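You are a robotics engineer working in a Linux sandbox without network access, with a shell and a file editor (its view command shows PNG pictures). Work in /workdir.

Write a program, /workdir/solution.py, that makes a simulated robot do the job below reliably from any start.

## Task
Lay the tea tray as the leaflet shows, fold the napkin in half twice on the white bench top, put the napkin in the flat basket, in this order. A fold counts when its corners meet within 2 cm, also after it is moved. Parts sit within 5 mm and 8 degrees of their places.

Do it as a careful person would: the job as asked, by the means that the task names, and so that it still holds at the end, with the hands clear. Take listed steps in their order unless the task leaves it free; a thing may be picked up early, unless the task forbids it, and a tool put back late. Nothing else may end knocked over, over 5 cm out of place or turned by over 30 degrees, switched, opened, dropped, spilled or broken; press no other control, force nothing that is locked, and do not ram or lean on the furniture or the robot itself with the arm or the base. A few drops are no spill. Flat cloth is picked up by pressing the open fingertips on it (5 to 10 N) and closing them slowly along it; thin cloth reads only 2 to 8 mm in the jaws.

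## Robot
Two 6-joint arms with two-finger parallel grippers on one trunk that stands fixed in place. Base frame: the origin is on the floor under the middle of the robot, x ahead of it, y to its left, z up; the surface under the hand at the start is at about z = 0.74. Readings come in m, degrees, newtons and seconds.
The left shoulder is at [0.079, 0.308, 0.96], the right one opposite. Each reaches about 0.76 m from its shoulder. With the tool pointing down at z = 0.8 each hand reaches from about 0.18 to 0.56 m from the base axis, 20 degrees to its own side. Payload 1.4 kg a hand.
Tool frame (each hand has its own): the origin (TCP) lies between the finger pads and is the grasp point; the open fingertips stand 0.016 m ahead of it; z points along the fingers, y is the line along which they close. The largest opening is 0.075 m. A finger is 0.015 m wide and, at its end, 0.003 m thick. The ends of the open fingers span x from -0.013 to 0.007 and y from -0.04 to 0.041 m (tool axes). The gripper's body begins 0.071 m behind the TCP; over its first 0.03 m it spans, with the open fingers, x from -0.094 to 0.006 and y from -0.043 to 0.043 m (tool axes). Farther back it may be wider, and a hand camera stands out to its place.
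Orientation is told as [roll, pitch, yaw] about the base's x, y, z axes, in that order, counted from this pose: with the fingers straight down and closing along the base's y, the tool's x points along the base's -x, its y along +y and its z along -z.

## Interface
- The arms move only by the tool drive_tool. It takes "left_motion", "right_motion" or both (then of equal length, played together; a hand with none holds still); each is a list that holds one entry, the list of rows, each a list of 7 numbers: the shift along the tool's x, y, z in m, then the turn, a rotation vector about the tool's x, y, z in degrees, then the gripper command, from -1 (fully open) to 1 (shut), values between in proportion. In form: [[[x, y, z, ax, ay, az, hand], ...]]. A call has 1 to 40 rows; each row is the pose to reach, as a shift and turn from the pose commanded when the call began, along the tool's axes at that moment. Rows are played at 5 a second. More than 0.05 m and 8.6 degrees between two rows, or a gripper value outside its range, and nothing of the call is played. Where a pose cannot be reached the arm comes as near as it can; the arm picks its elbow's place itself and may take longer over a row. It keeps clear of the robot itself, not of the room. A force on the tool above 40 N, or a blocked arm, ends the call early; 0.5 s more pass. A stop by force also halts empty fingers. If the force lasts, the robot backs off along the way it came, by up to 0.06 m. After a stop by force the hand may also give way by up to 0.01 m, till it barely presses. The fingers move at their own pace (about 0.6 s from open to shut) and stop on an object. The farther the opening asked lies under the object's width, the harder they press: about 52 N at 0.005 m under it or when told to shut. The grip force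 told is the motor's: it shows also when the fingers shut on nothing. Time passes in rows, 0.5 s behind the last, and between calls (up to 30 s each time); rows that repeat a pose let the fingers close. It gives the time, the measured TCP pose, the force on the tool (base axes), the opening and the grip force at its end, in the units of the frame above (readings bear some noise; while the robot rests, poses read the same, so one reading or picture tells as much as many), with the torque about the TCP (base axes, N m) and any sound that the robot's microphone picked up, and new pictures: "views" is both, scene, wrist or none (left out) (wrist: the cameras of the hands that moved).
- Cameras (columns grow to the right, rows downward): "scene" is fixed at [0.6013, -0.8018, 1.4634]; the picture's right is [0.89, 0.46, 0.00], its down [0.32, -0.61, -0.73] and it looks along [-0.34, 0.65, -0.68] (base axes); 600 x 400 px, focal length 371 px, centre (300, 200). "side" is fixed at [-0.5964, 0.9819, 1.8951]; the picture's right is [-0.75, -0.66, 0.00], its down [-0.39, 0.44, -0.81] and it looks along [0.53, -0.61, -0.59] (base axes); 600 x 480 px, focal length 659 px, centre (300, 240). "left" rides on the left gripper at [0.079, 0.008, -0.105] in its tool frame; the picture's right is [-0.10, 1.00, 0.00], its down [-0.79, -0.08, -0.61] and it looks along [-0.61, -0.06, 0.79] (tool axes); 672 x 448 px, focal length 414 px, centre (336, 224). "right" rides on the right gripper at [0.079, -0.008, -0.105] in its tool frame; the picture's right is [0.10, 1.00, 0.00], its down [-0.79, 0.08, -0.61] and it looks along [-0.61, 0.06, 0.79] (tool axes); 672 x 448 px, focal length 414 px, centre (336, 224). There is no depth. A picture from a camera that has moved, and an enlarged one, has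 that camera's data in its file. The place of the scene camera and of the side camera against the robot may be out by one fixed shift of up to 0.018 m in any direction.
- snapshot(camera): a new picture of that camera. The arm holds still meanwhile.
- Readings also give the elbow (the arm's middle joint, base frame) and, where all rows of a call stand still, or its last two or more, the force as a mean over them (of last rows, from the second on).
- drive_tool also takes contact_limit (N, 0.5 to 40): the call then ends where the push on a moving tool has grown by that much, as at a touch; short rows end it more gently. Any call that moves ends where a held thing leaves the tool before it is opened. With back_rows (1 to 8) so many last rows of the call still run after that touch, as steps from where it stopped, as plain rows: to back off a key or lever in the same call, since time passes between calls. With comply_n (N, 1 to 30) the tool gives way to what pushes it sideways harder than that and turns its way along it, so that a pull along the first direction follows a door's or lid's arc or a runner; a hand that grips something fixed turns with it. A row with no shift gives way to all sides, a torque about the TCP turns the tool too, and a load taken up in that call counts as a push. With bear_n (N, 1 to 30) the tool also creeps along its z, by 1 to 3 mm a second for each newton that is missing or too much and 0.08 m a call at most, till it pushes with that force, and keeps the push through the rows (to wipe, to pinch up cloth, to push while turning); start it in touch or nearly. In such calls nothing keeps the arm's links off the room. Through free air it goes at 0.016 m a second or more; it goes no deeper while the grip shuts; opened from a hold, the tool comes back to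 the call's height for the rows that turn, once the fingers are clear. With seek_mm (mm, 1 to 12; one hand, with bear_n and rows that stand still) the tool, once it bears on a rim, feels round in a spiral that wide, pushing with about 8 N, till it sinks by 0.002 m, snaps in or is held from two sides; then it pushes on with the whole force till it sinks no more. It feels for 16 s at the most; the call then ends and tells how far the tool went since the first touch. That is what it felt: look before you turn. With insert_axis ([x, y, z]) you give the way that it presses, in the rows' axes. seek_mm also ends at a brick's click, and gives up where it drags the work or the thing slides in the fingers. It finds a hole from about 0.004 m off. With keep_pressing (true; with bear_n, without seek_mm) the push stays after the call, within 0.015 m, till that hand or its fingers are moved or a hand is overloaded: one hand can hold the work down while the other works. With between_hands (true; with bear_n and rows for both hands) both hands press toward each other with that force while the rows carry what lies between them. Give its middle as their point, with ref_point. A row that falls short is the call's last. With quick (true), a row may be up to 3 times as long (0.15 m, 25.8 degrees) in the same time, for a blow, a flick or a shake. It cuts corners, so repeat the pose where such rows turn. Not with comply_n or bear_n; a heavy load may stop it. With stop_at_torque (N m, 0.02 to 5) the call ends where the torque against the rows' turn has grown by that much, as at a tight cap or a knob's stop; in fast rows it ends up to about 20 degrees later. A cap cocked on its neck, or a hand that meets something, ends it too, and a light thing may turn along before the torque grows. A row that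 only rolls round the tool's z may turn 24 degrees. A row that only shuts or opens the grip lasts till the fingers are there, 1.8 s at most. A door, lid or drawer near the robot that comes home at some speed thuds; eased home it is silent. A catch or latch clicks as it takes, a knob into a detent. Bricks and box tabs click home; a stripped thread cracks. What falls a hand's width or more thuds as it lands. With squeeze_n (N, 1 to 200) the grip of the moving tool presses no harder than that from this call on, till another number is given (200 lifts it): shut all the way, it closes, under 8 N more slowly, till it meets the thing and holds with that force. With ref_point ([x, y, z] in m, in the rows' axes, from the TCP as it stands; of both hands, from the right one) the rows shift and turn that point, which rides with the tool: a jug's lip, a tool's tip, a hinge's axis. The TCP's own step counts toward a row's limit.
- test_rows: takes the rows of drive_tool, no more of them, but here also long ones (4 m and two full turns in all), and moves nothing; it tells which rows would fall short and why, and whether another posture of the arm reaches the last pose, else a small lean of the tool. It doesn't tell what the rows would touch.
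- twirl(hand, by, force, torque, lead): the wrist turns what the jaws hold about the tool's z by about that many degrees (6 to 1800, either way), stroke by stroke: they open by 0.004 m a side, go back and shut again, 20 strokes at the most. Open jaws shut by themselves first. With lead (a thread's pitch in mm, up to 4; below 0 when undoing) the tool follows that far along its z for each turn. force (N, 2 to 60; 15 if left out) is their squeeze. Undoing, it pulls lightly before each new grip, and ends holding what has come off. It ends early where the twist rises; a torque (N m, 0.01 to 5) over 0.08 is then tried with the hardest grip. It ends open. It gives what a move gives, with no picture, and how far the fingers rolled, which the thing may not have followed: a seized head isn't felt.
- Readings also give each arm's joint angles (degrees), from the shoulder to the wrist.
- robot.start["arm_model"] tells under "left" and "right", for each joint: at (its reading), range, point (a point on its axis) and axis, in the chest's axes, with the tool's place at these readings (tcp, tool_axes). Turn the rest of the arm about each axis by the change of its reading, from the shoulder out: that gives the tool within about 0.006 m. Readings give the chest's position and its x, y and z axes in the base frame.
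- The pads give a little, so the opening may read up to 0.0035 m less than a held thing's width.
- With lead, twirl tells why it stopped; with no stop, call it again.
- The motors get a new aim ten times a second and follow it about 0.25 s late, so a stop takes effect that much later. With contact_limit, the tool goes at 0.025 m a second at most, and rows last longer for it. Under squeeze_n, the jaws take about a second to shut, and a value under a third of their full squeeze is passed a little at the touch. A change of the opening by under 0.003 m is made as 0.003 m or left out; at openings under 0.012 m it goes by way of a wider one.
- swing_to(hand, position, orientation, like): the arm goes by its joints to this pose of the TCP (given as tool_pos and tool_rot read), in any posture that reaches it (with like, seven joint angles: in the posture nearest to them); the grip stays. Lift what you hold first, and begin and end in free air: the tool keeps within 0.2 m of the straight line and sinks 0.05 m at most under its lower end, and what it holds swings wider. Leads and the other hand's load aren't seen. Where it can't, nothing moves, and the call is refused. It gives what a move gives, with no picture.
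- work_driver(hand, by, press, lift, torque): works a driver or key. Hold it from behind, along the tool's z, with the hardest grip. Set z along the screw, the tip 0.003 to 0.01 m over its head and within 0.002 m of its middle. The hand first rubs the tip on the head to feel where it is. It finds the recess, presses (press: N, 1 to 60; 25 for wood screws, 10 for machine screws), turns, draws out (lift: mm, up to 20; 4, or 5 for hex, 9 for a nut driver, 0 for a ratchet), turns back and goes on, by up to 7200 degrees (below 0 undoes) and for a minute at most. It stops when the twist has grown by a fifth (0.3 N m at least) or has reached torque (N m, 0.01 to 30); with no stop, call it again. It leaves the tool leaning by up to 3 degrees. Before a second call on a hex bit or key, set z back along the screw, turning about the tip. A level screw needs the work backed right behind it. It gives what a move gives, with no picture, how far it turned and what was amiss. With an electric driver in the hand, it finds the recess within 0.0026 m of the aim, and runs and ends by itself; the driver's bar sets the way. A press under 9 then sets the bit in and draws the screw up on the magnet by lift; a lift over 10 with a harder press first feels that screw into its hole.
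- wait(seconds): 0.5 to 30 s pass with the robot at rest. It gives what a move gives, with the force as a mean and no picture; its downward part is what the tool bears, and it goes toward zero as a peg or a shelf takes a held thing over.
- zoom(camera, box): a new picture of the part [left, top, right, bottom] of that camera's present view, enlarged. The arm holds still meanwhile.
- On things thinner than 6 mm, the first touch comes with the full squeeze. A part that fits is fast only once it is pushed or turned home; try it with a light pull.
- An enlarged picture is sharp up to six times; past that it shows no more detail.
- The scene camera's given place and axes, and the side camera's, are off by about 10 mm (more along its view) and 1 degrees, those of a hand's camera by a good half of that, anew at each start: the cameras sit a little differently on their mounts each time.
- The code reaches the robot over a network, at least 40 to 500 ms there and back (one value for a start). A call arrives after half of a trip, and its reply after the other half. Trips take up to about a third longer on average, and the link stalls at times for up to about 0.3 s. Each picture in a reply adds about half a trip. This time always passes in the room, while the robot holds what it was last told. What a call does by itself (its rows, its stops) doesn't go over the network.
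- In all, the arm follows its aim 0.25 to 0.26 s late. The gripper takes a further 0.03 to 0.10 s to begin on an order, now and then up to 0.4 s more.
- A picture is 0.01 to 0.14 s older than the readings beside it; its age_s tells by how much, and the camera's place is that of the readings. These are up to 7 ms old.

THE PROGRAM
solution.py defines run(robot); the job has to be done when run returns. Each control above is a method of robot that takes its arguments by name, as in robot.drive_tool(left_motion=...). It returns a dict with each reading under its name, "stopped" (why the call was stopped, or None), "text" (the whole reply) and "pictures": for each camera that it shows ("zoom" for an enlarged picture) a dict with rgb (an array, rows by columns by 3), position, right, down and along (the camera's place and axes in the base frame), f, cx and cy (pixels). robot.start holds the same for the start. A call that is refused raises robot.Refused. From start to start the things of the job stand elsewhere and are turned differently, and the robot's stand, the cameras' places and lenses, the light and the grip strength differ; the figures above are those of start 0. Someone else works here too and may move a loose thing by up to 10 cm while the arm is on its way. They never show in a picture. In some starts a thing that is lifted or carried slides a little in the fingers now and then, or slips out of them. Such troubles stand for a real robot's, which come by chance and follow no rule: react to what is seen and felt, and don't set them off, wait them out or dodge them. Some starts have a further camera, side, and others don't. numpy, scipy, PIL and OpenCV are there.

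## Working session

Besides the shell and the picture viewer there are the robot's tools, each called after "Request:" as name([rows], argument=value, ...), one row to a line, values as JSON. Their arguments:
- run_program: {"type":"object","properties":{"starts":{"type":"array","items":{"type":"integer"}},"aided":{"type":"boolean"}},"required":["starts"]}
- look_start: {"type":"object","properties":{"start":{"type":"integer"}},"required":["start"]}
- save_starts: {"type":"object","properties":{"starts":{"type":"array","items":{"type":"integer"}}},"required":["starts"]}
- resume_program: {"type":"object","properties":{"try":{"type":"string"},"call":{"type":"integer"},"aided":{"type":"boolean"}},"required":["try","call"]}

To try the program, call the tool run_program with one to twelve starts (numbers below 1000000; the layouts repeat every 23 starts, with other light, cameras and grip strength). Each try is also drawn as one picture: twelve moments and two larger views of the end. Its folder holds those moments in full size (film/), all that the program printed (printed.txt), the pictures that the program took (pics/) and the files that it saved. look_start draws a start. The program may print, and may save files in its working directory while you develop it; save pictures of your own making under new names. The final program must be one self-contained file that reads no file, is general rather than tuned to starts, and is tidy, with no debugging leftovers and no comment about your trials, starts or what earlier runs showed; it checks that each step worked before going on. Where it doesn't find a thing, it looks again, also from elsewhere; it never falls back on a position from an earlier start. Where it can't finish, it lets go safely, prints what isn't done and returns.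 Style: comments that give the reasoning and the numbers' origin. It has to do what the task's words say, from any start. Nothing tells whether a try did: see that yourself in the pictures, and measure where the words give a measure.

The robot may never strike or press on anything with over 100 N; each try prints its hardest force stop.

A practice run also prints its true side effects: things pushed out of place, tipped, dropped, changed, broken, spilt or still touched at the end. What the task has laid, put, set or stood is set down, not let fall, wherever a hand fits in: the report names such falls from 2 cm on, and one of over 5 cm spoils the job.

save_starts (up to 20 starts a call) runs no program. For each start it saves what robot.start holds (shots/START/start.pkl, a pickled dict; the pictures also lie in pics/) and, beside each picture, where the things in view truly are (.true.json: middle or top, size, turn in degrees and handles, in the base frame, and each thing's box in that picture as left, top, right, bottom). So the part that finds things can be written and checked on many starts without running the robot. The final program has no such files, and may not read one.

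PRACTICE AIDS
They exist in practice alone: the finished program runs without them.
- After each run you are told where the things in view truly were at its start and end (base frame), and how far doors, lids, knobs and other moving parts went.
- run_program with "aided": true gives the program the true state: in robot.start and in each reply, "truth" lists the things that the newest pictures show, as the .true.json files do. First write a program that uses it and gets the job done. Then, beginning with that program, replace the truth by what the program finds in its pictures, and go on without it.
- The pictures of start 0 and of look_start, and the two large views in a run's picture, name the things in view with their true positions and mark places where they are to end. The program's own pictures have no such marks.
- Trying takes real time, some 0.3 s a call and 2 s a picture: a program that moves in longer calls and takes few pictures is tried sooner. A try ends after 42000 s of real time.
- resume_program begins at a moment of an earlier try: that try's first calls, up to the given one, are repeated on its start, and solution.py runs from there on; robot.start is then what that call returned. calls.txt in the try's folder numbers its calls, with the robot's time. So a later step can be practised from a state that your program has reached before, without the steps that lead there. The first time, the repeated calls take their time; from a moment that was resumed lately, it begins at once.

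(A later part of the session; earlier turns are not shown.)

```bash
cd /workdir && cat src/50_room.py src/60_survey.py
```

```text
# ---------------------------------------------------------------- keeping clear

def finger_balls():
    """Balls (x, y, z, radius) that fill one finger, in the tool frame with y from its inner face."""
    balls = []
    for z in (0.014, 0.008, 0.001, -0.008, -0.019, -0.032, -0.047, -0.062):
        radius = np.interp(z, [-0.07, -0.051, -0.013, 0.016], [0.026, 0.021, 0.007, 0.003]) / 2
        far = np.interp(z, [-0.065, -0.033, 0.001, 0.016], [-0.09, -0.048, -0.018, -0.0054])
        count = int((0.006 - far) / max(2.5 * radius, 0.008)) + 1
        balls += [(x, radius, z, radius) for x in np.linspace(far + radius, 0.006 - radius, count)]
    return np.array(balls)


FINGER_BALLS = finger_balls()
# The gripper's body, the wrist behind it (0.044 off the TCP) and the camera's rod, with some room to spare.
HAND_BALLS = np.array([(x, y, -0.09, 0.022) for x in (-0.076, -0.044, -0.012) for y in (-0.028, 0, 0.028)]
                      + [(-0.044, 0, z, 0.04) for z in (-0.125, -0.16, -0.2)]
                      + [(x, 0, -0.116, 0.012) for x in (0.005, 0.025, 0.045, 0.065)])
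# The slab that carries the shoulders, as the robot's own reach test bounds it.
SLAB_FRONT, SLAB_TOP, SLAB_HALF = 0.15, 0.85, 0.52
# From the camera toward the middle of what the fingers leave free of its picture (tool axes).
SIGHT_LINE = np.array([-0.454, 0.0, 0.891])
RISES = (0, 0.008, 0.016, 0.028, 0.042, 0.06, 0.085, 0.12, 0.16)


def arm_balls(arm, q, gap):
    """Balls that fill the arm from its elbow on: (centres, radii), the fingers' first."""
    place, axes, joints = arm.true_chain(q)
    finger = FINGER_BALLS + [0, gap / 2, 0, 0]
    camera = np.r_[arm.mount - 0.009 * arm.mount_axes[:, 2], 0.017]
    hand = np.vstack([finger, finger * [1, -1, 1, 1], HAND_BALLS, camera])
    motor = joints[5] + 0.065 * unit(np.cross(np.cross(axes[:, 2], joints[4] - joints[5]), axes[:, 2])) + 0.03 * -axes[:, 2]
    links = np.vstack([motor, np.linspace(joints[3], joints[2], 6), np.linspace(joints[2], joints[1], 6)[1:4]])
    return np.vstack([place + hand[:, :3] @ axes.T, links]), np.r_[hand[:, 3], np.full(len(links), 0.045)]


def rim_points(landmark, half, top):
    """Points along the top of a landmark's rectangular rim."""
    t = np.linspace(-1, 1, 60)
    square = np.vstack([np.c_[t, 0 * t + side][:, ::way] for side in (-1, 1) for way in (-1, 1)])
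    return np.c_[landmark.place[:2] + square * half @ landmark.axes[:2, :2].T, np.full(len(square), top)]


class Room:
    """What is known to stand on the bench, and the ways round it."""

    def __init__(self, body):
        self.body, self.parts = body, []
        self.tray = self.basket = None
        self.leaflet = Leaflet([0.63, 0.0, BENCH], 0.0, 1.0)
        self.unknown = 0.08  # up to this height anything may stand, till the parts are found

    def others(self, part):
        return [other for other in self.parts if other is not part]

    def gauge(self, arm, near=(), alone=False):
        """A function that tells the least distance of the arm (posture, opening) from everything.

        The parts in `near` are being worked on and may come 8 mm closer. `alone` leaves the other arm out.
        """
        things = [part.at(part.kind.shape.skin) for part in self.parts if part not in near and part is not arm.load]
        things += [rim_points(thing, half, top) for thing, half, top
                   in ((self.tray, TRAY_HALF, TRAY_RIM), (self.basket, BASKET_HALF, BASKET_RIM)) if thing]
        trees = [(cKDTree(np.vstack(points)), allowance) for points, allowance
                 in ((things, 0.0), ([part.at(part.kind.shape.skin) for part in near], 0.008)) if points]
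        other = self.body.other(arm)
        other_centres, other_radii = arm_balls(other, other.goal, other.jaws)
        fingers, ground = 2 * len(FINGER_BALLS), BENCH + self.unknown
        load = arm.load and arm.held[0] + arm.load.kind.shape.skin[::3] @ arm.held[1].T

        def clearance(q, gap):
            centres, radii = arm_balls(arm, q, gap)
            distances = [] if alone else [(cdist(centres, other_centres) - radii[:, None] - other_radii).min() - 0.01]
            centres, radii = centres[:-3], radii[:-3]
            distances += [(centres[fingers:, 2] - radii[fingers:]).min() - ground, centres[:, 2].min() - ground + 0.012]
            if load is not None:
                place, axes = arm.pose(q)
                centres, radii = np.vstack([centres, place + load @ axes.T]), np.r_[radii, np.zeros(len(load))]
            for gaps in (from_trunk(centres), self.leaflet.distance(centres),
                         *(tree.query(centres, distance_upper_bound=0.1)[0] + more for tree, more in trees)):
                distances.append((gaps - radii).min())
            # The robot refuses to bring the camera near its trunk, and goes by its readings in that.
            place, axes = arm.chain(q)[:2]
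            return min(*distances, from_trunk(place[None] + axes @ MOUNTS[arm.side][0])[0] - 0.018)
        return clearance

    def route(self, arm, goal, gap, near=()):
        """Postures from where the arm is to `goal` that keep clear, or None.

        A part may slip from the fingers, so it stays upright and as low as it can: each 25 mm
        above its lower end counts as much as going the way once more.
        """
        clearance = self.gauge(arm, near)
        ends = [(arm.pose(q)[0], clearance(q, gap) - 0.002) for q in (arm.goal, goal)]

        def clear(q):
            # 15 mm all round, or what the two ends leave while the hand is near them.
            return q is not None and clearance(q, gap) > min(
                0.015, *(space + 0.1 * apart(arm.pose(q)[0], end) for end, space in ends))
        best, least = None, np.inf
        for bow in (0, 0.04, -0.04, 0.08, -0.08, 0.13, -0.13, 0.2, -0.2):
            stations = sweep(arm, arm.goal, goal, bow)
            places = np.array([place for place, _, _ in stations])
            steps = np.linalg.norm(np.gradient(places, axis=0), axis=1) + 1e-3
            rises, cost = [], steps.sum()
            for step, (place, axes, seed) in zip(steps, stations):
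                if cost < least:
                    rises.append(next((rise for rise in RISES if clear(drawn_in(arm, place + rise * UP, axes, seed))), np.inf))
                    cost += step * rises[-1] / (0.025 if arm.load else 0.2)
            if cost < least:
                track = over_rises(arm, stations, rises, goal)
                if track and all(map(clear, track)):
                    best, least = track, cost
        return best

    def follow(self, arm, track, step=0.04, gap=None, **options):
        """Move through postures in free air."""
        if not self.body.play({arm: paced(arm, track, step)}, None if gap is None else {arm: gap}, **options):
            self.body.renew_aim(arm)
            raise Trouble(f'the {arm.side} arm was stopped on its way')

    def go(self, arm, goal, gap=FULL_GAP, near=()):
        """Take the empty hand to a posture; False if there is no clear way."""
        track = self.route(arm, goal, max(gap, arm.jaws), near)
        if track:
            self.follow(arm, track, gap=gap)
        return bool(track)

    def park(self, arm):
        """Take the hand up and out to its own side."""
        goal = arm.solve(np.array([0.22, 0.55 * arm.sign, 1.02]), hand_axes(0.9 * arm.sign, 0.3))
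        if abs(goal - arm.goal).max() > 0.2 and not self.go(arm, goal):
            raise Trouble(f'no way to take the {arm.side} arm aside')

    def peer(self, arm, spot, yaw, tilt, distance):
        """A picture of a spot, from as near to this direction (degrees) and distance as can be, or None."""
        clearance = self.gauge(arm)
        options = product((0, 15, -15, 35, -35), (0, 8, -8, 16, 26, 36), (1, 0.88, 1.12, 0.76, 1.3))
        for swing, lean, share in sorted(options, key=lambda o: abs(o[0]) / 2 + abs(o[1]) + 60 * abs(o[2] - 1)):
            axes = hand_axes(rad(yaw + swing), rad(tilt + lean))
            goal = arm.solve(spot - axes @ (share * distance * SIGHT_LINE + arm.mount), axes)
            if goal is not None and clearance(goal, FULL_GAP) > 0.02 and self.go(arm, goal):
                return self.body.look(arm)
        return None


def from_trunk(points):
    """Distance of points from the slab and the two shoulder posts on it."""
    x, y, z = points.T
    beyond = np.maximum(np.c_[x - SLAB_FRONT, abs(y) - SLAB_HALF, z - SLAB_TOP], 0)
    return np.minimum(np.linalg.norm(beyond, axis=1), np.maximum(np.hypot(x - 0.06, abs(y) - 0.3) - 0.05, z - 1.0))


def drawn_in(arm, place, axes, seed):
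    """The posture for a pose; where reach runs out, the hand draws back toward the shoulder. None if that fails."""
    there = arm.pose(seed)
    if np.allclose(there[0], place, atol=1e-4) and np.allclose(there[1], axes, atol=1e-3):
        return seed
    back = -flat(arm.bearing(place)[0])
    postures = (arm.solve(place + by * back, axes, seed) for by in (0, 0.008, 0.02, 0.04, 0.07, 0.11))
    return next((q for q in postures if q is not None), None)


def lifted(arm, q, z):
    """Postures that raise the TCP to a height, as far as it will go."""
    (place, axes), track = arm.pose(q), [q]
    for height in np.linspace(place[2], z, int((z - place[2]) / 0.015) + 2)[1:] if z > place[2] + 0.002 else ():
        higher = drawn_in(arm, at_height(place, height), axes, track[-1])
        track += [] if higher is None else [higher]
    return track


def sweep(arm, start, end, bow):
    """Stations (place, axes, posture near it) on the joints' way, bowed aside in a half ellipse that deep."""
    p, far = arm.pose(start)[0], arm.pose(end)[0]
    aside = flat(heading(far - p) + np.pi / 2)
    count = int(max((np.linalg.norm(far - p) + 2 * abs(bow)) / 0.02, abs(end - start).max() / 0.12)) + 3
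    stations = []
    for angle in np.linspace(0, np.pi, count):
        q = start + (end - start) * (angle / np.pi + (1 - np.cos(angle)) / 2) / 2
        place, axes = arm.pose(q)
        if arm.load:
            place, axes = at_height(place, min(p[2], far[2])), turn(np.cross(axes @ arm.held[1][:, 2], UP)) @ axes
        stations.append((place + bow * np.sin(angle) * aside, axes, q))
    return stations


def over_rises(arm, stations, rises, goal):
    """A track, in steps of 0.06 rad at most, that passes each station and its neighbours that high up, or None."""
    index = np.arange(len(rises))
    heights = np.array([place[2] for place, _, _ in stations]) + rises
    heights[[0, -1]] = np.maximum(heights[[0, -1]], [arm.pose(q)[0][2] for q in (arm.goal, goal)])
    if arm.load or max(rises) > 0:
        heights = (heights - 0.025 * np.maximum(abs(index - index[:, None]) - 1, 0)).max(axis=1)
    corners = [drawn_in(arm, at_height(place, z), axes, seed) for (place, axes, seed), z in zip(stations, heights)]
    if any(q is None for q in corners):
        return None
    return filled(lifted(arm, arm.goal, heights[0]) + corners[1:-1] + lifted(arm, goal, heights[-1])[::-1], 0.06)
# ---------------------------------------------------------------- the survey

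WORK_AREA = (0.19, -0.80), (0.86, 0.74)
# Looks over the left half of the bench, mirrored for the right: spot (x, y), yaw, tilt, distance.
# The first four cover it; the others see it from elsewhere.
OVERVIEW = [(0.32, 0.33, 0, 0, 0.38), (0.52, 0.50, 10, 12, 0.40), (0.54, 0.16, -10, 12, 0.40), (0.66, 0.34, 0, 22, 0.42),
            (0.36, 0.14, -40, 5, 0.38), (0.36, 0.54, 40, 5, 0.38), (0.58, 0.26, -45, 18, 0.40),
            (0.58, 0.46, 45, 18, 0.40), (0.62, 0.02, -20, 25, 0.40), (0.66, 0.62, 25, 25, 0.42)]
# Looks at a landmark (yaw, tilt, distance) that turn the wrist's three joints enough to tell their errors apart.
ROUND_LOOKS = [(0, 0, 0.34), (70, 0, 0.33), (-70, 0, 0.33), (40, 12, 0.35), (-40, 12, 0.35), (100, 10, 0.33),
               (-100, 10, 0.33)]
SIDE_LOOKS = [(45, 15, 0.42), (80, 20, 0.45), (110, 20, 0.45)]


def overview(room, arm, looks):
    views = (room.peer(arm, np.array([x, arm.sign * y, BENCH]), arm.sign * yaw, tilt, distance)
             for x, y, yaw, tilt, distance in looks)
    return [view for view in views if view]


def sightings_of(landmark, views):
    """What these views tell of a landmark that is known only roughly, if they show enough of it."""
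    found = []
    for view in views:
        score, seen = landmark.search(view, np.degrees(landmark.yaw) + np.arange(-15, 16, 5))
        try:
            if score > 0.45:
                found.append(seen.sight(view)._replace(landmark=landmark))
        except Trouble:
            pass
    return found


def calibrate(room, arm, kind):
    """Find the landmark on an arm's side of the bench and calibrate the arm by it; gives it and the views taken."""
    room.park(room.body.other(arm))
    views = []
    for looks in (OVERVIEW[:4], OVERVIEW[4:]):
        views += overview(room, arm, looks)
        score, landmark = max((kind.search(view) for view in views), key=lambda match: match[0])
        if score > 0.62:
            break
    if score < 0.5:
        raise Trouble(f'the {kind.__name__.lower()} is not to be seen')
    close = [view for view in (room.peer(arm, landmark.place, *look) for look in ROUND_LOOKS) if view]
    # The tray ties the second arm into the first one's frame.
    across_bench = [view for view in (room.peer(arm, room.tray.place, *look) for look in SIDE_LOOKS if room.tray) if view]
    views += close + across_bench
    find_mount(arm, views)
    for view in views:
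        view.recalibrate()
    sightings = sightings_of(landmark, close) + sightings_of(room.tray, across_bench)
    while len(sightings) >= 3:
        misfits = fit_arm(arm, sightings, [landmark])
        if misfits.max() < 3:
            for view in views:
                view.recalibrate()
            return landmark, views
        del sightings[misfits.argmax()]
    raise Trouble(f'the {arm.side} arm could not be calibrated')


def find_parts(room, views):
    """Find the seven parts, looking again from elsewhere if one is not seen twice over."""
    for looks in (OVERVIEW[4:], OVERVIEW[:4], ()):
        # The teapot comes first, as bits of it look like its lid.
        parts = []
        for kind, count in ((TEAPOT, 1), (TIN, 1), (CUP, 3), (LID, 1), (STRAINER, 1)):
            parts += agreed_parts(kind, views, *WORK_AREA, BENCH, parts)[:count]
        if len(parts) == 7 and min(part.score for part in parts) > 0.55:
            break
        for arm in room.body.arms:
            room.park(room.body.other(arm))
            views = views + overview(room, arm, looks)
    if len(parts) < 7:
        raise Trouble('not all parts of the tea set are to be seen')
    room.parts, room.unknown = parts, 0.0
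    tin = parts[1]
    for view in views:
        if view.inside(view.pixels(tin.middle)):
            seen = tin.fitted(view, standing(TIN), room.others(tin))
            if seen.score > 0.7:
                exact = read_label(seen, view, room.others(tin))
                tin.axes = seen.axes
                if exact:
                    break


def survey(room):
    """Calibrate both arms and find everything on the bench."""
    room.tray, left_views = calibrate(room, room.body.left, Tray)
    room.basket, right_views = calibrate(room, room.body.right, Basket)
    room.leaflet = Leaflet.search(left_views + right_views)
    find_parts(room, left_views + right_views)
```

```bash
cd /workdir && cat src/70_tray.py; cat exp/devlog.py exp/g.py exp/common.py exp/e.py
```

```text
# ---------------------------------------------------------------- laying the tray

# Where a part belongs: on a ring of the tray, or at `offset` from the foot of its `host`, the teapot.
# `turned` parts must also face the way the tray does. It waits `hover` above that and is let go at `drop`.
Seat = namedtuple('Seat', 'ring turned host offset hover drop', defaults=(0, False, None, 0, 0.028, 0.0))
Hold = namedtuple('Hold', 'cost axes')
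Hop = namedtuple('Hop', 'cost arm pick_axes spot put_axes')

YAWS = rad(np.arange(0, 360, 15))
TILTS = (0, 8, 16, 24, 32, 40, 46, 52, 58, 64)
# Seen at a slant, an error in height shows as one in place; so a part is seated by a steep hand.
STEEP_TILTS = TILTS[:4]
HOVER = 0.065
CARRY_STEP = 0.028
# How far a part may sit off in the fingers (ahead, sideways, up): the jaws centre it, but it can swing between them.
IN_HAND = np.array([0.004, 0.001, 0.004, 0.02, 0.06, 0.05])


def seat_pose(room, part, seat):
    """The part as it is to stand in the end."""
    place = seat.host.place + seat.offset if seat.host else room.tray.ring(seat.ring)
    return Part(part.kind, place, room.tray.axes if seat.turned else about_z(part.yaw))


def grip_place(part, axes):
    return part.at(part.kind.grip.height * UP) - part.kind.grip.ahead * axes[:, 2]


def open_for(part, margin=0.012):
    return min(FULL_GAP, part.kind.grip.width + 2 * margin)


def holds(room, arm, part, pose, tilts, gap, near=(), rise=0.0):
    """The ways in which an arm can hold a part at a pose and `rise` above it, by tilt and yaw in the part's frame."""
    kept = room.parts
    room.parts = room.others(part) + [pose]
    clearance = room.gauge(arm, [pose, *near], alone=True)
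    room.parts = kept
    found = {}
    for tilt, (index, yaw) in product(tilts, enumerate(YAWS)):
        axes = hand_axes(pose.yaw + yaw, rad(tilt))
        place = grip_place(pose, axes)
        there = arm.solve(place, axes)
        before = None if there is None else arm.solve(place - HOVER * axes[:, 2], axes, there)
        if before is None or rise and arm.solve(place + rise * UP, axes, there) is None:
            continue
        space = min(clearance(q, gap) for q in (there, (there + before) / 2, before))
        if space > 0.003:
            slack = min(np.minimum(q - arm.low, arm.high - q).min() for q in (there, before))
            found[tilt, index] = Hold(tilt / 30 + 150 * max(0, 0.016 - space) + 8 * max(0, 0.25 - slack)
                                      + 0.15 * abs(there[5]), axes)
    return found


def best_hop(room, arm, part, picks, spot, tilts, turned, near=()):
    """The best way to take the part to a spot with one of these holds, or None."""
    puts = holds(room, arm, part, spot, sorted({tilt for tilt, _ in picks} & set(tilts)), open_for(part, 0.005), near, 0.05)
    hops = [Hop(pick.cost + put.cost + 0.1 * abs(turn_of(put.axes @ pick.axes.T)[2]), arm, pick.axes, spot, put.axes)
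            for (tilt, yaw), pick in picks.items() for (put_tilt, put_yaw), put in puts.items()
            if tilt == put_tilt and (yaw == put_yaw or not turned)]
    return min(hops, key=lambda hop: hop.cost, default=None)


def free_spots(room, part, arm):
    """Places on the bench where a part can wait for the left hand, the handiest first."""
    spots = np.c_[grid_over([0.29, -0.16], [0.54, 0.6], 0.03).reshape(-1, 2), np.full(9 * 26, BENCH)]
    space = np.min([np.linalg.norm((spots - other.place)[:, :2], axis=1) - other.kind.shape.radius
                    for other in room.others(part)]
                   + [(abs(thing.local(spots)[:, :2]) - half).max(axis=1)
                      for thing, half in ((room.tray, TRAY_HALF), (room.basket, BASKET_HALF))], axis=0) - part.kind.shape.radius
    carry = np.linalg.norm(spots - part.place, axis=1)
    reach = np.array([[one.bearing(spot)[1] for one in (room.body.left, arm)] for spot in spots])
    cost = carry + 6 * np.maximum(reach - [0.42, 0.52], 0).sum(axis=1) + 10 * np.maximum(0.08 - space, 0)
    return [spots[i] for i in np.argsort(cost) if space[i] > 0.03 and carry[i] > 0.05]


def plan_hop(room, part, seat):
    """The next move of a part: to its seat if one hold serves for that, else to a spot on the way."""
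    picks = {arm: holds(room, arm, part, part, TILTS, open_for(part), hosts(room, seat)) for arm in room.body.arms}
    goal = seat_pose(room, part, seat)
    hops = [best_hop(room, arm, part, picks[arm], goal, STEEP_TILTS, seat.turned, hosts(room, seat)) for arm in picks]
    hops = [hop for hop in hops if hop]
    if hops and min(hop.cost for hop in hops) < 4.5:
        return min(hops, key=lambda hop: hop.cost), True
    for arm in sorted(picks, key=lambda arm: min((hold.cost for hold in picks[arm].values()), default=np.inf)):
        for place in free_spots(room, part, arm)[:24:4] if picks[arm] else ():
            hop = best_hop(room, arm, part, picks[arm], Part(part.kind, place, about_z(part.yaw)), TILTS, False)
            if hop:
                return hop, False
    if hops:
        return hops[0], True
    raise Trouble(f'no hand can get hold of the {part.kind.name}')


def hosts(room, seat):
    """The parts that something in this seat rests on."""
    return [part for part in room.parts if seat.host and part.kind in (TEAPOT, STRAINER)
            and apart(part.place, seat.host.place) < 0.01]


def glide(room, arm, place, axes, step=0.015, **options):
    """Move the hand in a straight line."""
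    track = straight(arm, arm.goal, place, axes)
    if track is None:
        raise Trouble(f'the {arm.side} arm does not reach that far')
    room.follow(arm, track, step, **options)


def set_jaws(room, arm, gap, **options):
    room.body.play({arm: [arm.goal] * 2}, {arm: gap}, **options)


def find_again(room, part):
    """Look for a part that is not where it was: round that place first, then all over the bench."""
    arm = min(room.body.arms, key=lambda arm: arm.bearing(part.place)[1])
    others, spot = room.others(part), at_height(part.place, BENCH)
    room.unknown, views = 0.08, []
    try:
        for arms, looks in (([arm], None), (room.body.arms, OVERVIEW[:4]), (room.body.arms, OVERVIEW[4:])):
            for arm in arms:
                room.park(room.body.other(arm))
                ahead = np.degrees(arm.bearing(spot)[0])
                views += overview(room, arm, looks) if looks else filter(None, (
                    room.peer(arm, spot, ahead + swing, 5, 0.32) for swing in (0, 45, -45)))
            found = [one for level in levels_for(room, part)
                     for one in agreed_parts(part.kind, views, *level, others)]
            if found and max(one.score for one in found) > 0.55:
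                part.become(max(found, key=lambda one: one.score))
                return
    finally:
        room.unknown = 0.0
    raise Trouble(f'the {part.kind.name} is not to be seen')


def levels_for(room, part):
    """Where a part may stand: (corner, corner, height) of the bench and of the tray."""
    return [(*WORK_AREA, BENCH), (room.tray.place - 0.16, room.tray.place + 0.16, TRAY_FLOOR)]


def look_at(room, arm, part, shift, height):
    """Correct a standing part's place by a fresh picture; False if it is not about there."""
    view, others = room.body.look(arm), room.others(part)
    seen = part.fitted(view, standing(part.kind, shift, height), others, reach=shift)
    if seen.score < 0.7:
        found = search_parts(part.kind, view, part.place - 0.045, part.place + 0.045, part.place[2], others)
        seen = max(found + [seen], key=lambda one: one.score)
        seen.axes = part.axes if part.kind is TIN else seen.axes
    trace('look', part.kind.name, round(seen.score, 2), ((seen.place - part.place) * 1e3).round(1))
    if seen.score < 0.5:
        return False
    if part.kind is TIN:
        read_label(seen, view, others)
    part.become(seen)
    return True


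def pick_up(room, part, hop):
    """Take a part and lift it a little; False if it turns out to stand elsewhere."""
    arm, axes, gap, planned = hop.arm, hop.pick_axes, open_for(part), part.place
    room.park(room.body.other(arm))
    hover = arm.solve(grip_place(part, axes) - HOVER * axes[:, 2], axes)
    if hover is None or not room.go(arm, hover, gap, [part]):
        raise Trouble(f'no clear way to the {part.kind.name}')
    if not look_at(room, arm, part, 0.012, 0.004):
        find_again(room, part)
        return False
    if apart(part.place, planned) > 0.025:
        return False
    glide(room, arm, grip_place(part, axes) - 0.035 * axes[:, 2], axes)
    room.body.settle([arm], 0.0015, 2)
    if not look_at(room, arm, part, 0.006, 0.003):
        raise Trouble(f'the {part.kind.name} has gone')
    glide(room, arm, grip_place(part, axes), axes, 0.008, contact_limit=14)
    room.body.settle([arm], 0.001, 3)
    set_jaws(room, arm, 0.0, squeeze_n=part.kind.grip.squeeze)
    place, axes = arm.pose()
    trace('grip', part.kind.name, arm.gap, ((place - grip_place(part, axes)) * 1e3).round(1))
    # The jaws have drawn the part to their middle.
    part.place = part.place + axes[:, 1] * (axes[:, 1] @ (place - grip_place(part, axes)))
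    arm.load, arm.held = part, ((part.place - place) @ axes, axes.T @ part.axes)
    check_grip(arm)
    room.follow(arm, lifted(arm, arm.goal, place[2] + Seat().hover), 0.012)
    return True


def check_grip(arm):
    """The pads give by up to 3.5 mm, so the opening reads that much under the width."""
    if not -0.007 < arm.gap - arm.load.kind.grip.width < 0.003:
        raise Trouble(f'the {arm.load.kind.name} is not in the fingers')


def carried(arm, q=None):
    place, axes = arm.pose(q)
    return Part(arm.load.kind, place + axes @ arm.held[0], axes @ arm.held[1])


def look_at_load(room, arm):
    """Measure how the part sits in the fingers, as it may have slid; gives the picture."""
    check_grip(arm)
    view, expected = room.body.look(arm), carried(arm)
    leeway = IN_HAND * [1, 1, 1, 1, 1, 1 if expected.kind is TEAPOT else 0.02]
    frame = about_z(heading(arm.pose()[1][:, 1]) - np.pi / 2)
    seen = expected.fitted(view, leeway, reach=0.004, frame=frame)
    if seen.score < 0.8:
        seen = max(seen, expected.fitted(view, 3 * leeway, reach=0.012, frame=frame), key=lambda one: one.score)
    trace('load', round(seen.score, 2), ((seen.place - expected.place) * 1e3).round(1),
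          np.degrees(turn_of(seen.axes @ expected.axes.T)).round(1))
    if seen.score > 0.45:
        if seen.kind is TIN:
            read_label(seen, view)
        place, axes = arm.pose(view.q)
        arm.held = (seen.place - place) @ axes, axes.T @ seen.axes
    arm.load.become(carried(arm))
    return view


def hand_for(arm, place, axes, yaw=None):
    """The tool pose, near these axes, that has the held part upright at a place (and facing `yaw`)."""
    lean = np.cross(axes @ arm.held[1][:, 2], UP)
    axes = turn(lean) @ axes
    if yaw is not None:
        axes = about_z(wrapped(yaw - heading(axes @ arm.held[1][:, 0]))) @ axes
    return place - axes @ arm.held[0], axes


def seat_in(room, view, part, seat):
    """Where this picture shows the seat, which takes the arm's remaining error out."""
    if seat.host:
        covers = [Part(FLANGE, other.place) for other in hosts(room, seat) if other.kind is STRAINER and other is not part]
        seen = seat.host.fitted(view, standing(TEAPOT, 0.005, 0.0015), [part, *covers], reach=0.005)
        trace('host', round(seen.score, 2), ((seen.place - seat.host.place) * 1e3).round(1))
        if seen.score < 0.3:
            raise Trouble('the teapot is not where it was')
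        return seen.place + seat.offset
    seen = room.tray.sight(view, np.array([0.005, 0.005, 0.0015, 0.005, 0.005, 0.008])).seen
    place = view.place + view.axes @ seen.axes.T @ (room.tray.local(room.tray.ring(seat.ring)) - seen.place)
    trace('ring', ((place - room.tray.ring(seat.ring)) * 1e3).round(1))
    return place


def put_down(room, part, hop, seat):
    """Carry the held part low over the bench to a spot, or to its seat, and set it down there."""
    arm, place, axes = hop.arm, hop.spot.place, hop.put_axes
    yaw = hop.spot.yaw if seat and seat.turned else None
    hover, drop = (seat.hover, seat.drop) if seat else (Seat().hover, 0.0)
    look_at_load(room, arm)
    goal = arm.solve(*hand_for(arm, place + hover * UP, axes, yaw))
    track = None if goal is None else room.route(arm, goal, arm.gap)
    if not track:
        raise Trouble(f'no clear way for the {part.kind.name}')
    room.follow(arm, track, CARRY_STEP)
    # Over a seat the hand looks, comes nearer, and looks again.
    for height in (hover - 0.007 if seat.host else 0.010,) * 2 if seat else (0.010,):
        view = look_at_load(room, arm)
        if seat:
            place = seat_in(room, view, part, seat)
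        glide(room, arm, *hand_for(arm, place + height * UP, axes, yaw))
        room.body.settle([arm], 0.0008, 3)
    trace('before', ((carried(arm).place - place) * 1e3).round(1))
    # The joints' friction leads the hand astray on the way down, so it is set right once more just short of the end.
    glide(room, arm, *hand_for(arm, place + (drop + 0.004) * UP, axes, yaw), 0.005, contact_limit=14)
    room.body.settle([arm], 0.0008, 2)
    glide(room, arm, *hand_for(arm, place + drop * UP, axes, yaw), 0.005, contact_limit=14)
    trace('down', ((carried(arm).place - place) * 1e3).round(1), arm.force)
    release(room, arm)
    part.become(Part(part.kind, at_height(part.place, hop.spot.place[2]), about_z(part.yaw)))


def release(room, arm):
    """Open the fingers a little and draw them off the part."""
    part, (place, axes) = arm.load, arm.pose(arm.goal)
    part.become(carried(arm))
    set_jaws(room, arm, open_for(part, 0.005))
    arm.load = None
    glide(room, arm, place - HOVER * axes[:, 2], axes)


def sits_right(room, arm, part, seat, strict):
    """Check a part in its seat by a picture from where the hand has drawn back to."""
    view = room.body.look(arm)
    goal = seat_in(room, view, part, seat)
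    shown = Part(FLANGE if part.kind is STRAINER else part.kind, goal, part.axes)
    leeway = np.array([0.005, 0.005, 0.001, 0.04, 0.04, 0.1 if part.kind is TEAPOT else 1e-3])
    seen = shown.fitted(view, leeway, [] if seat.host else room.others(part), reach=0.005)
    if part.kind is TIN:
        read_label(seen, view, room.others(part))
    off, lean = apart(seen.place, goal), np.degrees(np.arccos(min(1.0, seen.axes[2, 2])))
    askew = abs(np.degrees(wrapped(seen.yaw - room.tray.yaw))) * seat.turned
    trace('CHECK', part.kind.name, round(seen.score, 2), ((seen.place - goal) * 1e3).round(1), round(lean, 1), round(askew, 1))
    if seen.score < 0.4:
        raise Trouble(f'the {part.kind.name} is not in its place')
    part.become(Part(part.kind, seat_pose(room, part, seat).place + seen.place - goal, about_z(seen.yaw)))
    return max(off / 0.005, lean / 8, askew / 8) < (0.6 if strict else 0.9)


def back_off(room):
    """After trouble: set down what is still held, where it is, and draw both hands up."""
    for arm in room.body.arms:
        room.body.renew_aim(arm)
        if arm.load:
            part = arm.load
            part.become(carried(arm))
            if arm.gap > 0.5 * part.kind.grip.width:
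                place, axes = arm.pose()
                try:
                    glide(room, arm, place - (part.place[2] - BENCH) * UP, axes, 0.005, contact_limit=8)
                except Trouble:
                    pass
            release(room, arm)
        room.follow(arm, lifted(arm, arm.goal, BENCH + 0.13), 0.02)


def bring(room, part, seat):
    """Move a part to its seat, hop by hop, till a picture shows it sitting right."""
    seatings = 0
    for _ in range(8):
        try:
            hop, final = plan_hop(room, part, seat)
            trace('HOP', part.kind.name, hop.arm.side, final, round(hop.cost, 1), hop.spot.place.round(3),
                  [(int(np.degrees(heading(a[:, 1]))) - 90, int(np.degrees(np.arccos(-a[2, 2])) + .5)) for a in (hop.pick_axes, hop.put_axes)])
            if pick_up(room, part, hop):
                put_down(room, part, hop, seat if final else None)
                seatings += final
                if final and sits_right(room, hop.arm, part, seat, seatings < 3):
                    return
        except Trouble as trouble:
            print(f'Trying again: {trouble}.')
            back_off(room)
            find_again(room, part)
    raise Trouble(f'the {part.kind.name} could not be put in its place')


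def lay_tray(room):
    """The leaflet's steps: teapot, strainer, lid, tin, and the three cups."""
    teapot, tin, *cups, lid, strainer = room.parts
    bring(room, teapot, Seat(0, turned=True))
    # The flange (35 mm up) rests on the neck (66 mm); the fingertips reach 8 mm below it.
    bring(room, strainer, Seat(host=teapot, offset=0.031 * UP, hover=0.046, drop=0.009))
    # The lid's rim (6.5 mm up) rests on the flange's top (37 mm).
    bring(room, lid, Seat(host=teapot, offset=strainer.place - teapot.place + 0.0305 * UP, hover=0.02))
    bring(room, tin, Seat(1, turned=True))
    # From the left to the right, so that no cup has to be carried over another.
    cups.sort(key=lambda cup: -cup.place[1])
    for cup, ring in zip(cups, sorted((2, 3, 4), key=lambda ring: -room.tray.ring(ring)[1])):
        bring(room, cup, Seat(ring))
import pickle, time
class Logged:
    """dev only: records every call"""
    def __init__(s,robot):
        s.__dict__.update(r=robot,start=robot.start,Refused=robot.Refused,log=[],tag='',last=robot.start,truth={})
    def __getattr__(s,n):
        f=getattr(s.r,n)
        def call(**k):
            r=f(**k)
            if 'clock' in r: s.last=r
            rec={a:b for a,b in r.items() if a!='pictures'}
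            rec['pictures']={c:dict({a:b for a,b in p.items() if a!='rgb'},png=cv2.imencode('.png',np.asarray(p['rgb']))[1]) for c,p in r.get('pictures',{}).items()}
            s.log.append(dict(n=len(s.log)+1,call=n,args=k,tag=s.tag,r=rec))
            return r
        return call
    def extra(s): return [l for l in s.last['text'].split('\n') if not l.startswith(('left_','right_','chest','clock','left joints','right joints'))]
    def save(s,**k): pickle.dump(dict(start=s.start,log=s.log,**k),open('log.pkl','wb'))
LOG=[None]
def trace(*a):
    r=LOG[0]; print(len(r.log) if r else '',*[np.array2string(x,precision=3,suppress_small=True,separator=',').replace(' ','') if isinstance(x,np.ndarray) else x for x in a],file=TRACE)
    if r and a[0] in('HOP',): r.tag=a[1]
import sys,io
TRACE=open('trace.txt','w',buffering=1)

def save_room(robot,room):
    robot.save(cal={a.side:(a.offset,a.shift,a.mount,a.mount_axes) for a in room.body.arms},marks=[t and (*t.place[:2],t.yaw) for t in (room.tray,room.basket)])
def run(robot):
    robot=LOG[0]=Logged(robot); B=Body(robot); room=Room(B)
    try:
        for a in B.arms: B.renew_aim(a)
        robot.tag='survey'; survey(room)
        lay_tray(room)
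        for a in B.arms: room.park(a)
    except Trouble as e: print('GAVE UP',e)
    finally: save_room(robot,room)
import os
def look_pose(arm,target,yaw,tilt,dist,aim=rad(24)):
    R=hand_axes(yaw,tilt); ray=R@np.array([-np.sin(aim),-0.04*arm.sign,np.cos(aim)])
    return target-dist*ray-R@arm.mount,R
class X:
    def __init__(s,robot):
        s.robot=Logged(robot); s.B=Body(s.robot); s.L,s.R=s.B.arms
        s.n=os.getcwd().split('start')[-1]; s.T=robot.start['truth']
        for a in s.B.arms: s.B.renew_aim(a)
    def get(s,n): return [np.array(t['centre']) for t in s.T if t['name']==n]
    def go(s,arm,p,Rr,gap=None):
        q=arm.solve(np.array(p,float),Rr)
        if q is None: return False
        ok=s.B.play({arm:paced(arm,[arm.goal,q],0.04)},None if gap is None else {arm:gap})
        if not ok: print('stop',s.robot.extra()); s.B.renew_aim(arm)
        return True
    def line(s,arm,p,Rr,step=.02,gap=None,**k):
        tr=straight(arm,arm.goal,np.array(p,float),Rr)
        if tr is None: print('no line',p); return False
        ok=s.B.play({arm:paced(arm,tr,step)},None if gap is None else {arm:gap},**k)
        if not ok: print('stop',s.robot.extra())
        return ok
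    def park(s,a): return s.go(a,[.22,.55*a.sign,1.05],hand_axes(.9*a.sign,.3))
    def calibrate(s):
        for a in s.B.arms:
            o,sh,m,r=map(np.array,CALS[s.n][a.side]); a.offset,a.shift,a.mount,a.mount_axes=o,sh,m,turn(r)
    def napkin(s,label=''):
        for t in s.robot.last.get('truth',[]):
            if t['name']=='napkin':
                label and print(label,t['own_corners'],t['top_z'],t['lies_open']); return np.array(t['own_corners'])
    def shot(s,tag,at=None,half=45):
        s.robot.tag=tag; v=View(s.robot.start['pictures']['scene'])
        u=v.pixels(at); r=s.robot.zoom(camera='scene',box=[int(u[0]-1.5*half),int(u[1]-half),int(u[0]+1.5*half),int(u[1]+half)])
        return r

def redness(v):
    r,g,b=np.moveaxis(v.colour,-1,0); return ramp((r-g)/(r+.05),.08,.2)
def cloth_from_above(v,grid):
    m=(v.from_above(redness(v),grid,.742)>.5).astype(np.uint8)
    return cv2.morphologyEx(m,cv2.MORPH_CLOSE,np.ones((15,15)))
def run(robot):
    x=X(robot); B,L,R=x.B,x.L,x.R; robot=x.robot
    try:
        x.calibrate(); C=x.napkin(); mid=C.mean(0)
        if x.n=='16':
            x.park(R); c=max(x.get('small cup'),key=lambda c:c[1]); t=[t for t in x.T if t['name']=='tea tray'][0]; tray=Tray(*t['centre'][:2],rad(t['yaw']))
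            Rr=hand_axes(0,0); x.go(L,at_height(c,.9),Rr); x.line(L,at_height(c,.83),Rr); B.settle([L]); x.line(L,at_height(c,.785),Rr); B.play({L:[L.goal]*3},{L:0},squeeze_n=15); print('cup gap',L.gap,L.pose()[0])
            x.line(L,at_height(c,.86),Rr); p=tray.ring(2); x.line(L,at_height(p,.86),Rr); x.line(L,at_height(p,.815),Rr); B.settle([L]); robot.tag='cup'; B.look(L)
            for z in np.arange(.806,.785,-.002):
                x.line(L,at_height(p,z),Rr); print('%.3f %.4f'%(z,L.pose()[0][2]),L.force[2],[t['foot_top_z'][0] for t in robot.last['truth'] if t['name']=='small cup' and apart(t['centre'],p)<.03],end='; ')
            B.play({L:[L.goal]*3},{L:.075}); x.line(L,at_height(p,.92),Rr); B.look(L); print(p)
        V={'0':[(15,30,0,0),(25,40,0,0),(10,25,0,0),(35,50,0,0),(15,30,3,0),(25,40,3,0)],
           '3':[(15,30,3,1),(25,40,3,1),(15,30,0,1),(35,50,2,1),(10,25,4,1),(20,30,3,-1)],
           '16':[(55,50,0,0),(80,75,0,0),(45,40,0,0),(65,60,0,1),(35,30,0,0)]}[x.n]
        x.park(L); arm=R
        for k,(d,gap,roll,stay) in enumerate(V):
            d/=1e3; gap/=1e3; px=mid[0]+[0,.03,-.03][k%3]; C=x.napkin(); e=np.array([px,np.sort(C[:,1])[:2].mean(),.742])
            x.go(arm,*look_pose(arm,e,0,0,.27),.075); robot.tag='look'; v=B.look(arm)
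            g=grid_over([px-.02,e[1]-.05],[px+.0205,e[1]+.08],.001); m=cloth_from_above(v,g)[20]; e[1]=g[20,len(m)-np.argmin(m[:100][::-1])-len(m)+100,1]
            Rr=turn([rad(roll),0,0])@hand_axes(0,0); p=at_height(e+[0,d-gap/2,0],.7415)-FINGERTIP*Rr[:,2]
            x.go(arm,p+.04*UP,Rr,gap); x.line(arm,p+.005*UP,Rr,.015); B.settle([arm],.0015,2)
            robot.tag=f'V{int(d*1e3)},{int(gap*1e3)},{roll},{stay}'
            B.play({arm:[arm.goal]*6},bear_n=7); a=arm.pose()[0]-p; f=robot.last.get('right_mean force')
            gs=np.r_[np.arange(gap-.004,0,-.004),0,0,0]
            tr=[arm.solve(p+.005*UP+[0,stay*(gap-g_)/2,0],Rr,arm.goal) for g_ in gs]
            ok=B.play({arm:tr},{arm:gs},bear_n=7); g1=arm.gap; b=arm.pose()[0]-p; B.look(arm); B.lose_aim(arm)
            p2=arm.pose()[0]; x.line(arm,p2+[0,.01,.05],Rr,.015); B.look(arm); B.renew_aim(arm); C2=x.napkin()
            print(robot.tag,'press',(a*1e3).round(1),f,'shut',(b*1e3).round(1),ok,g1,'lifted',arm.gap,'moved',((C2-C)[:,:2]*1e3).round().astype(int).tolist())
            x.line(arm,at_height(e+[0,.002,0],.764),Rr,.015); B.play({arm:[arm.goal]*3},{arm:.03}); x.line(arm,at_height(e,.83),Rr,.02)
    finally: robot.save()
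```

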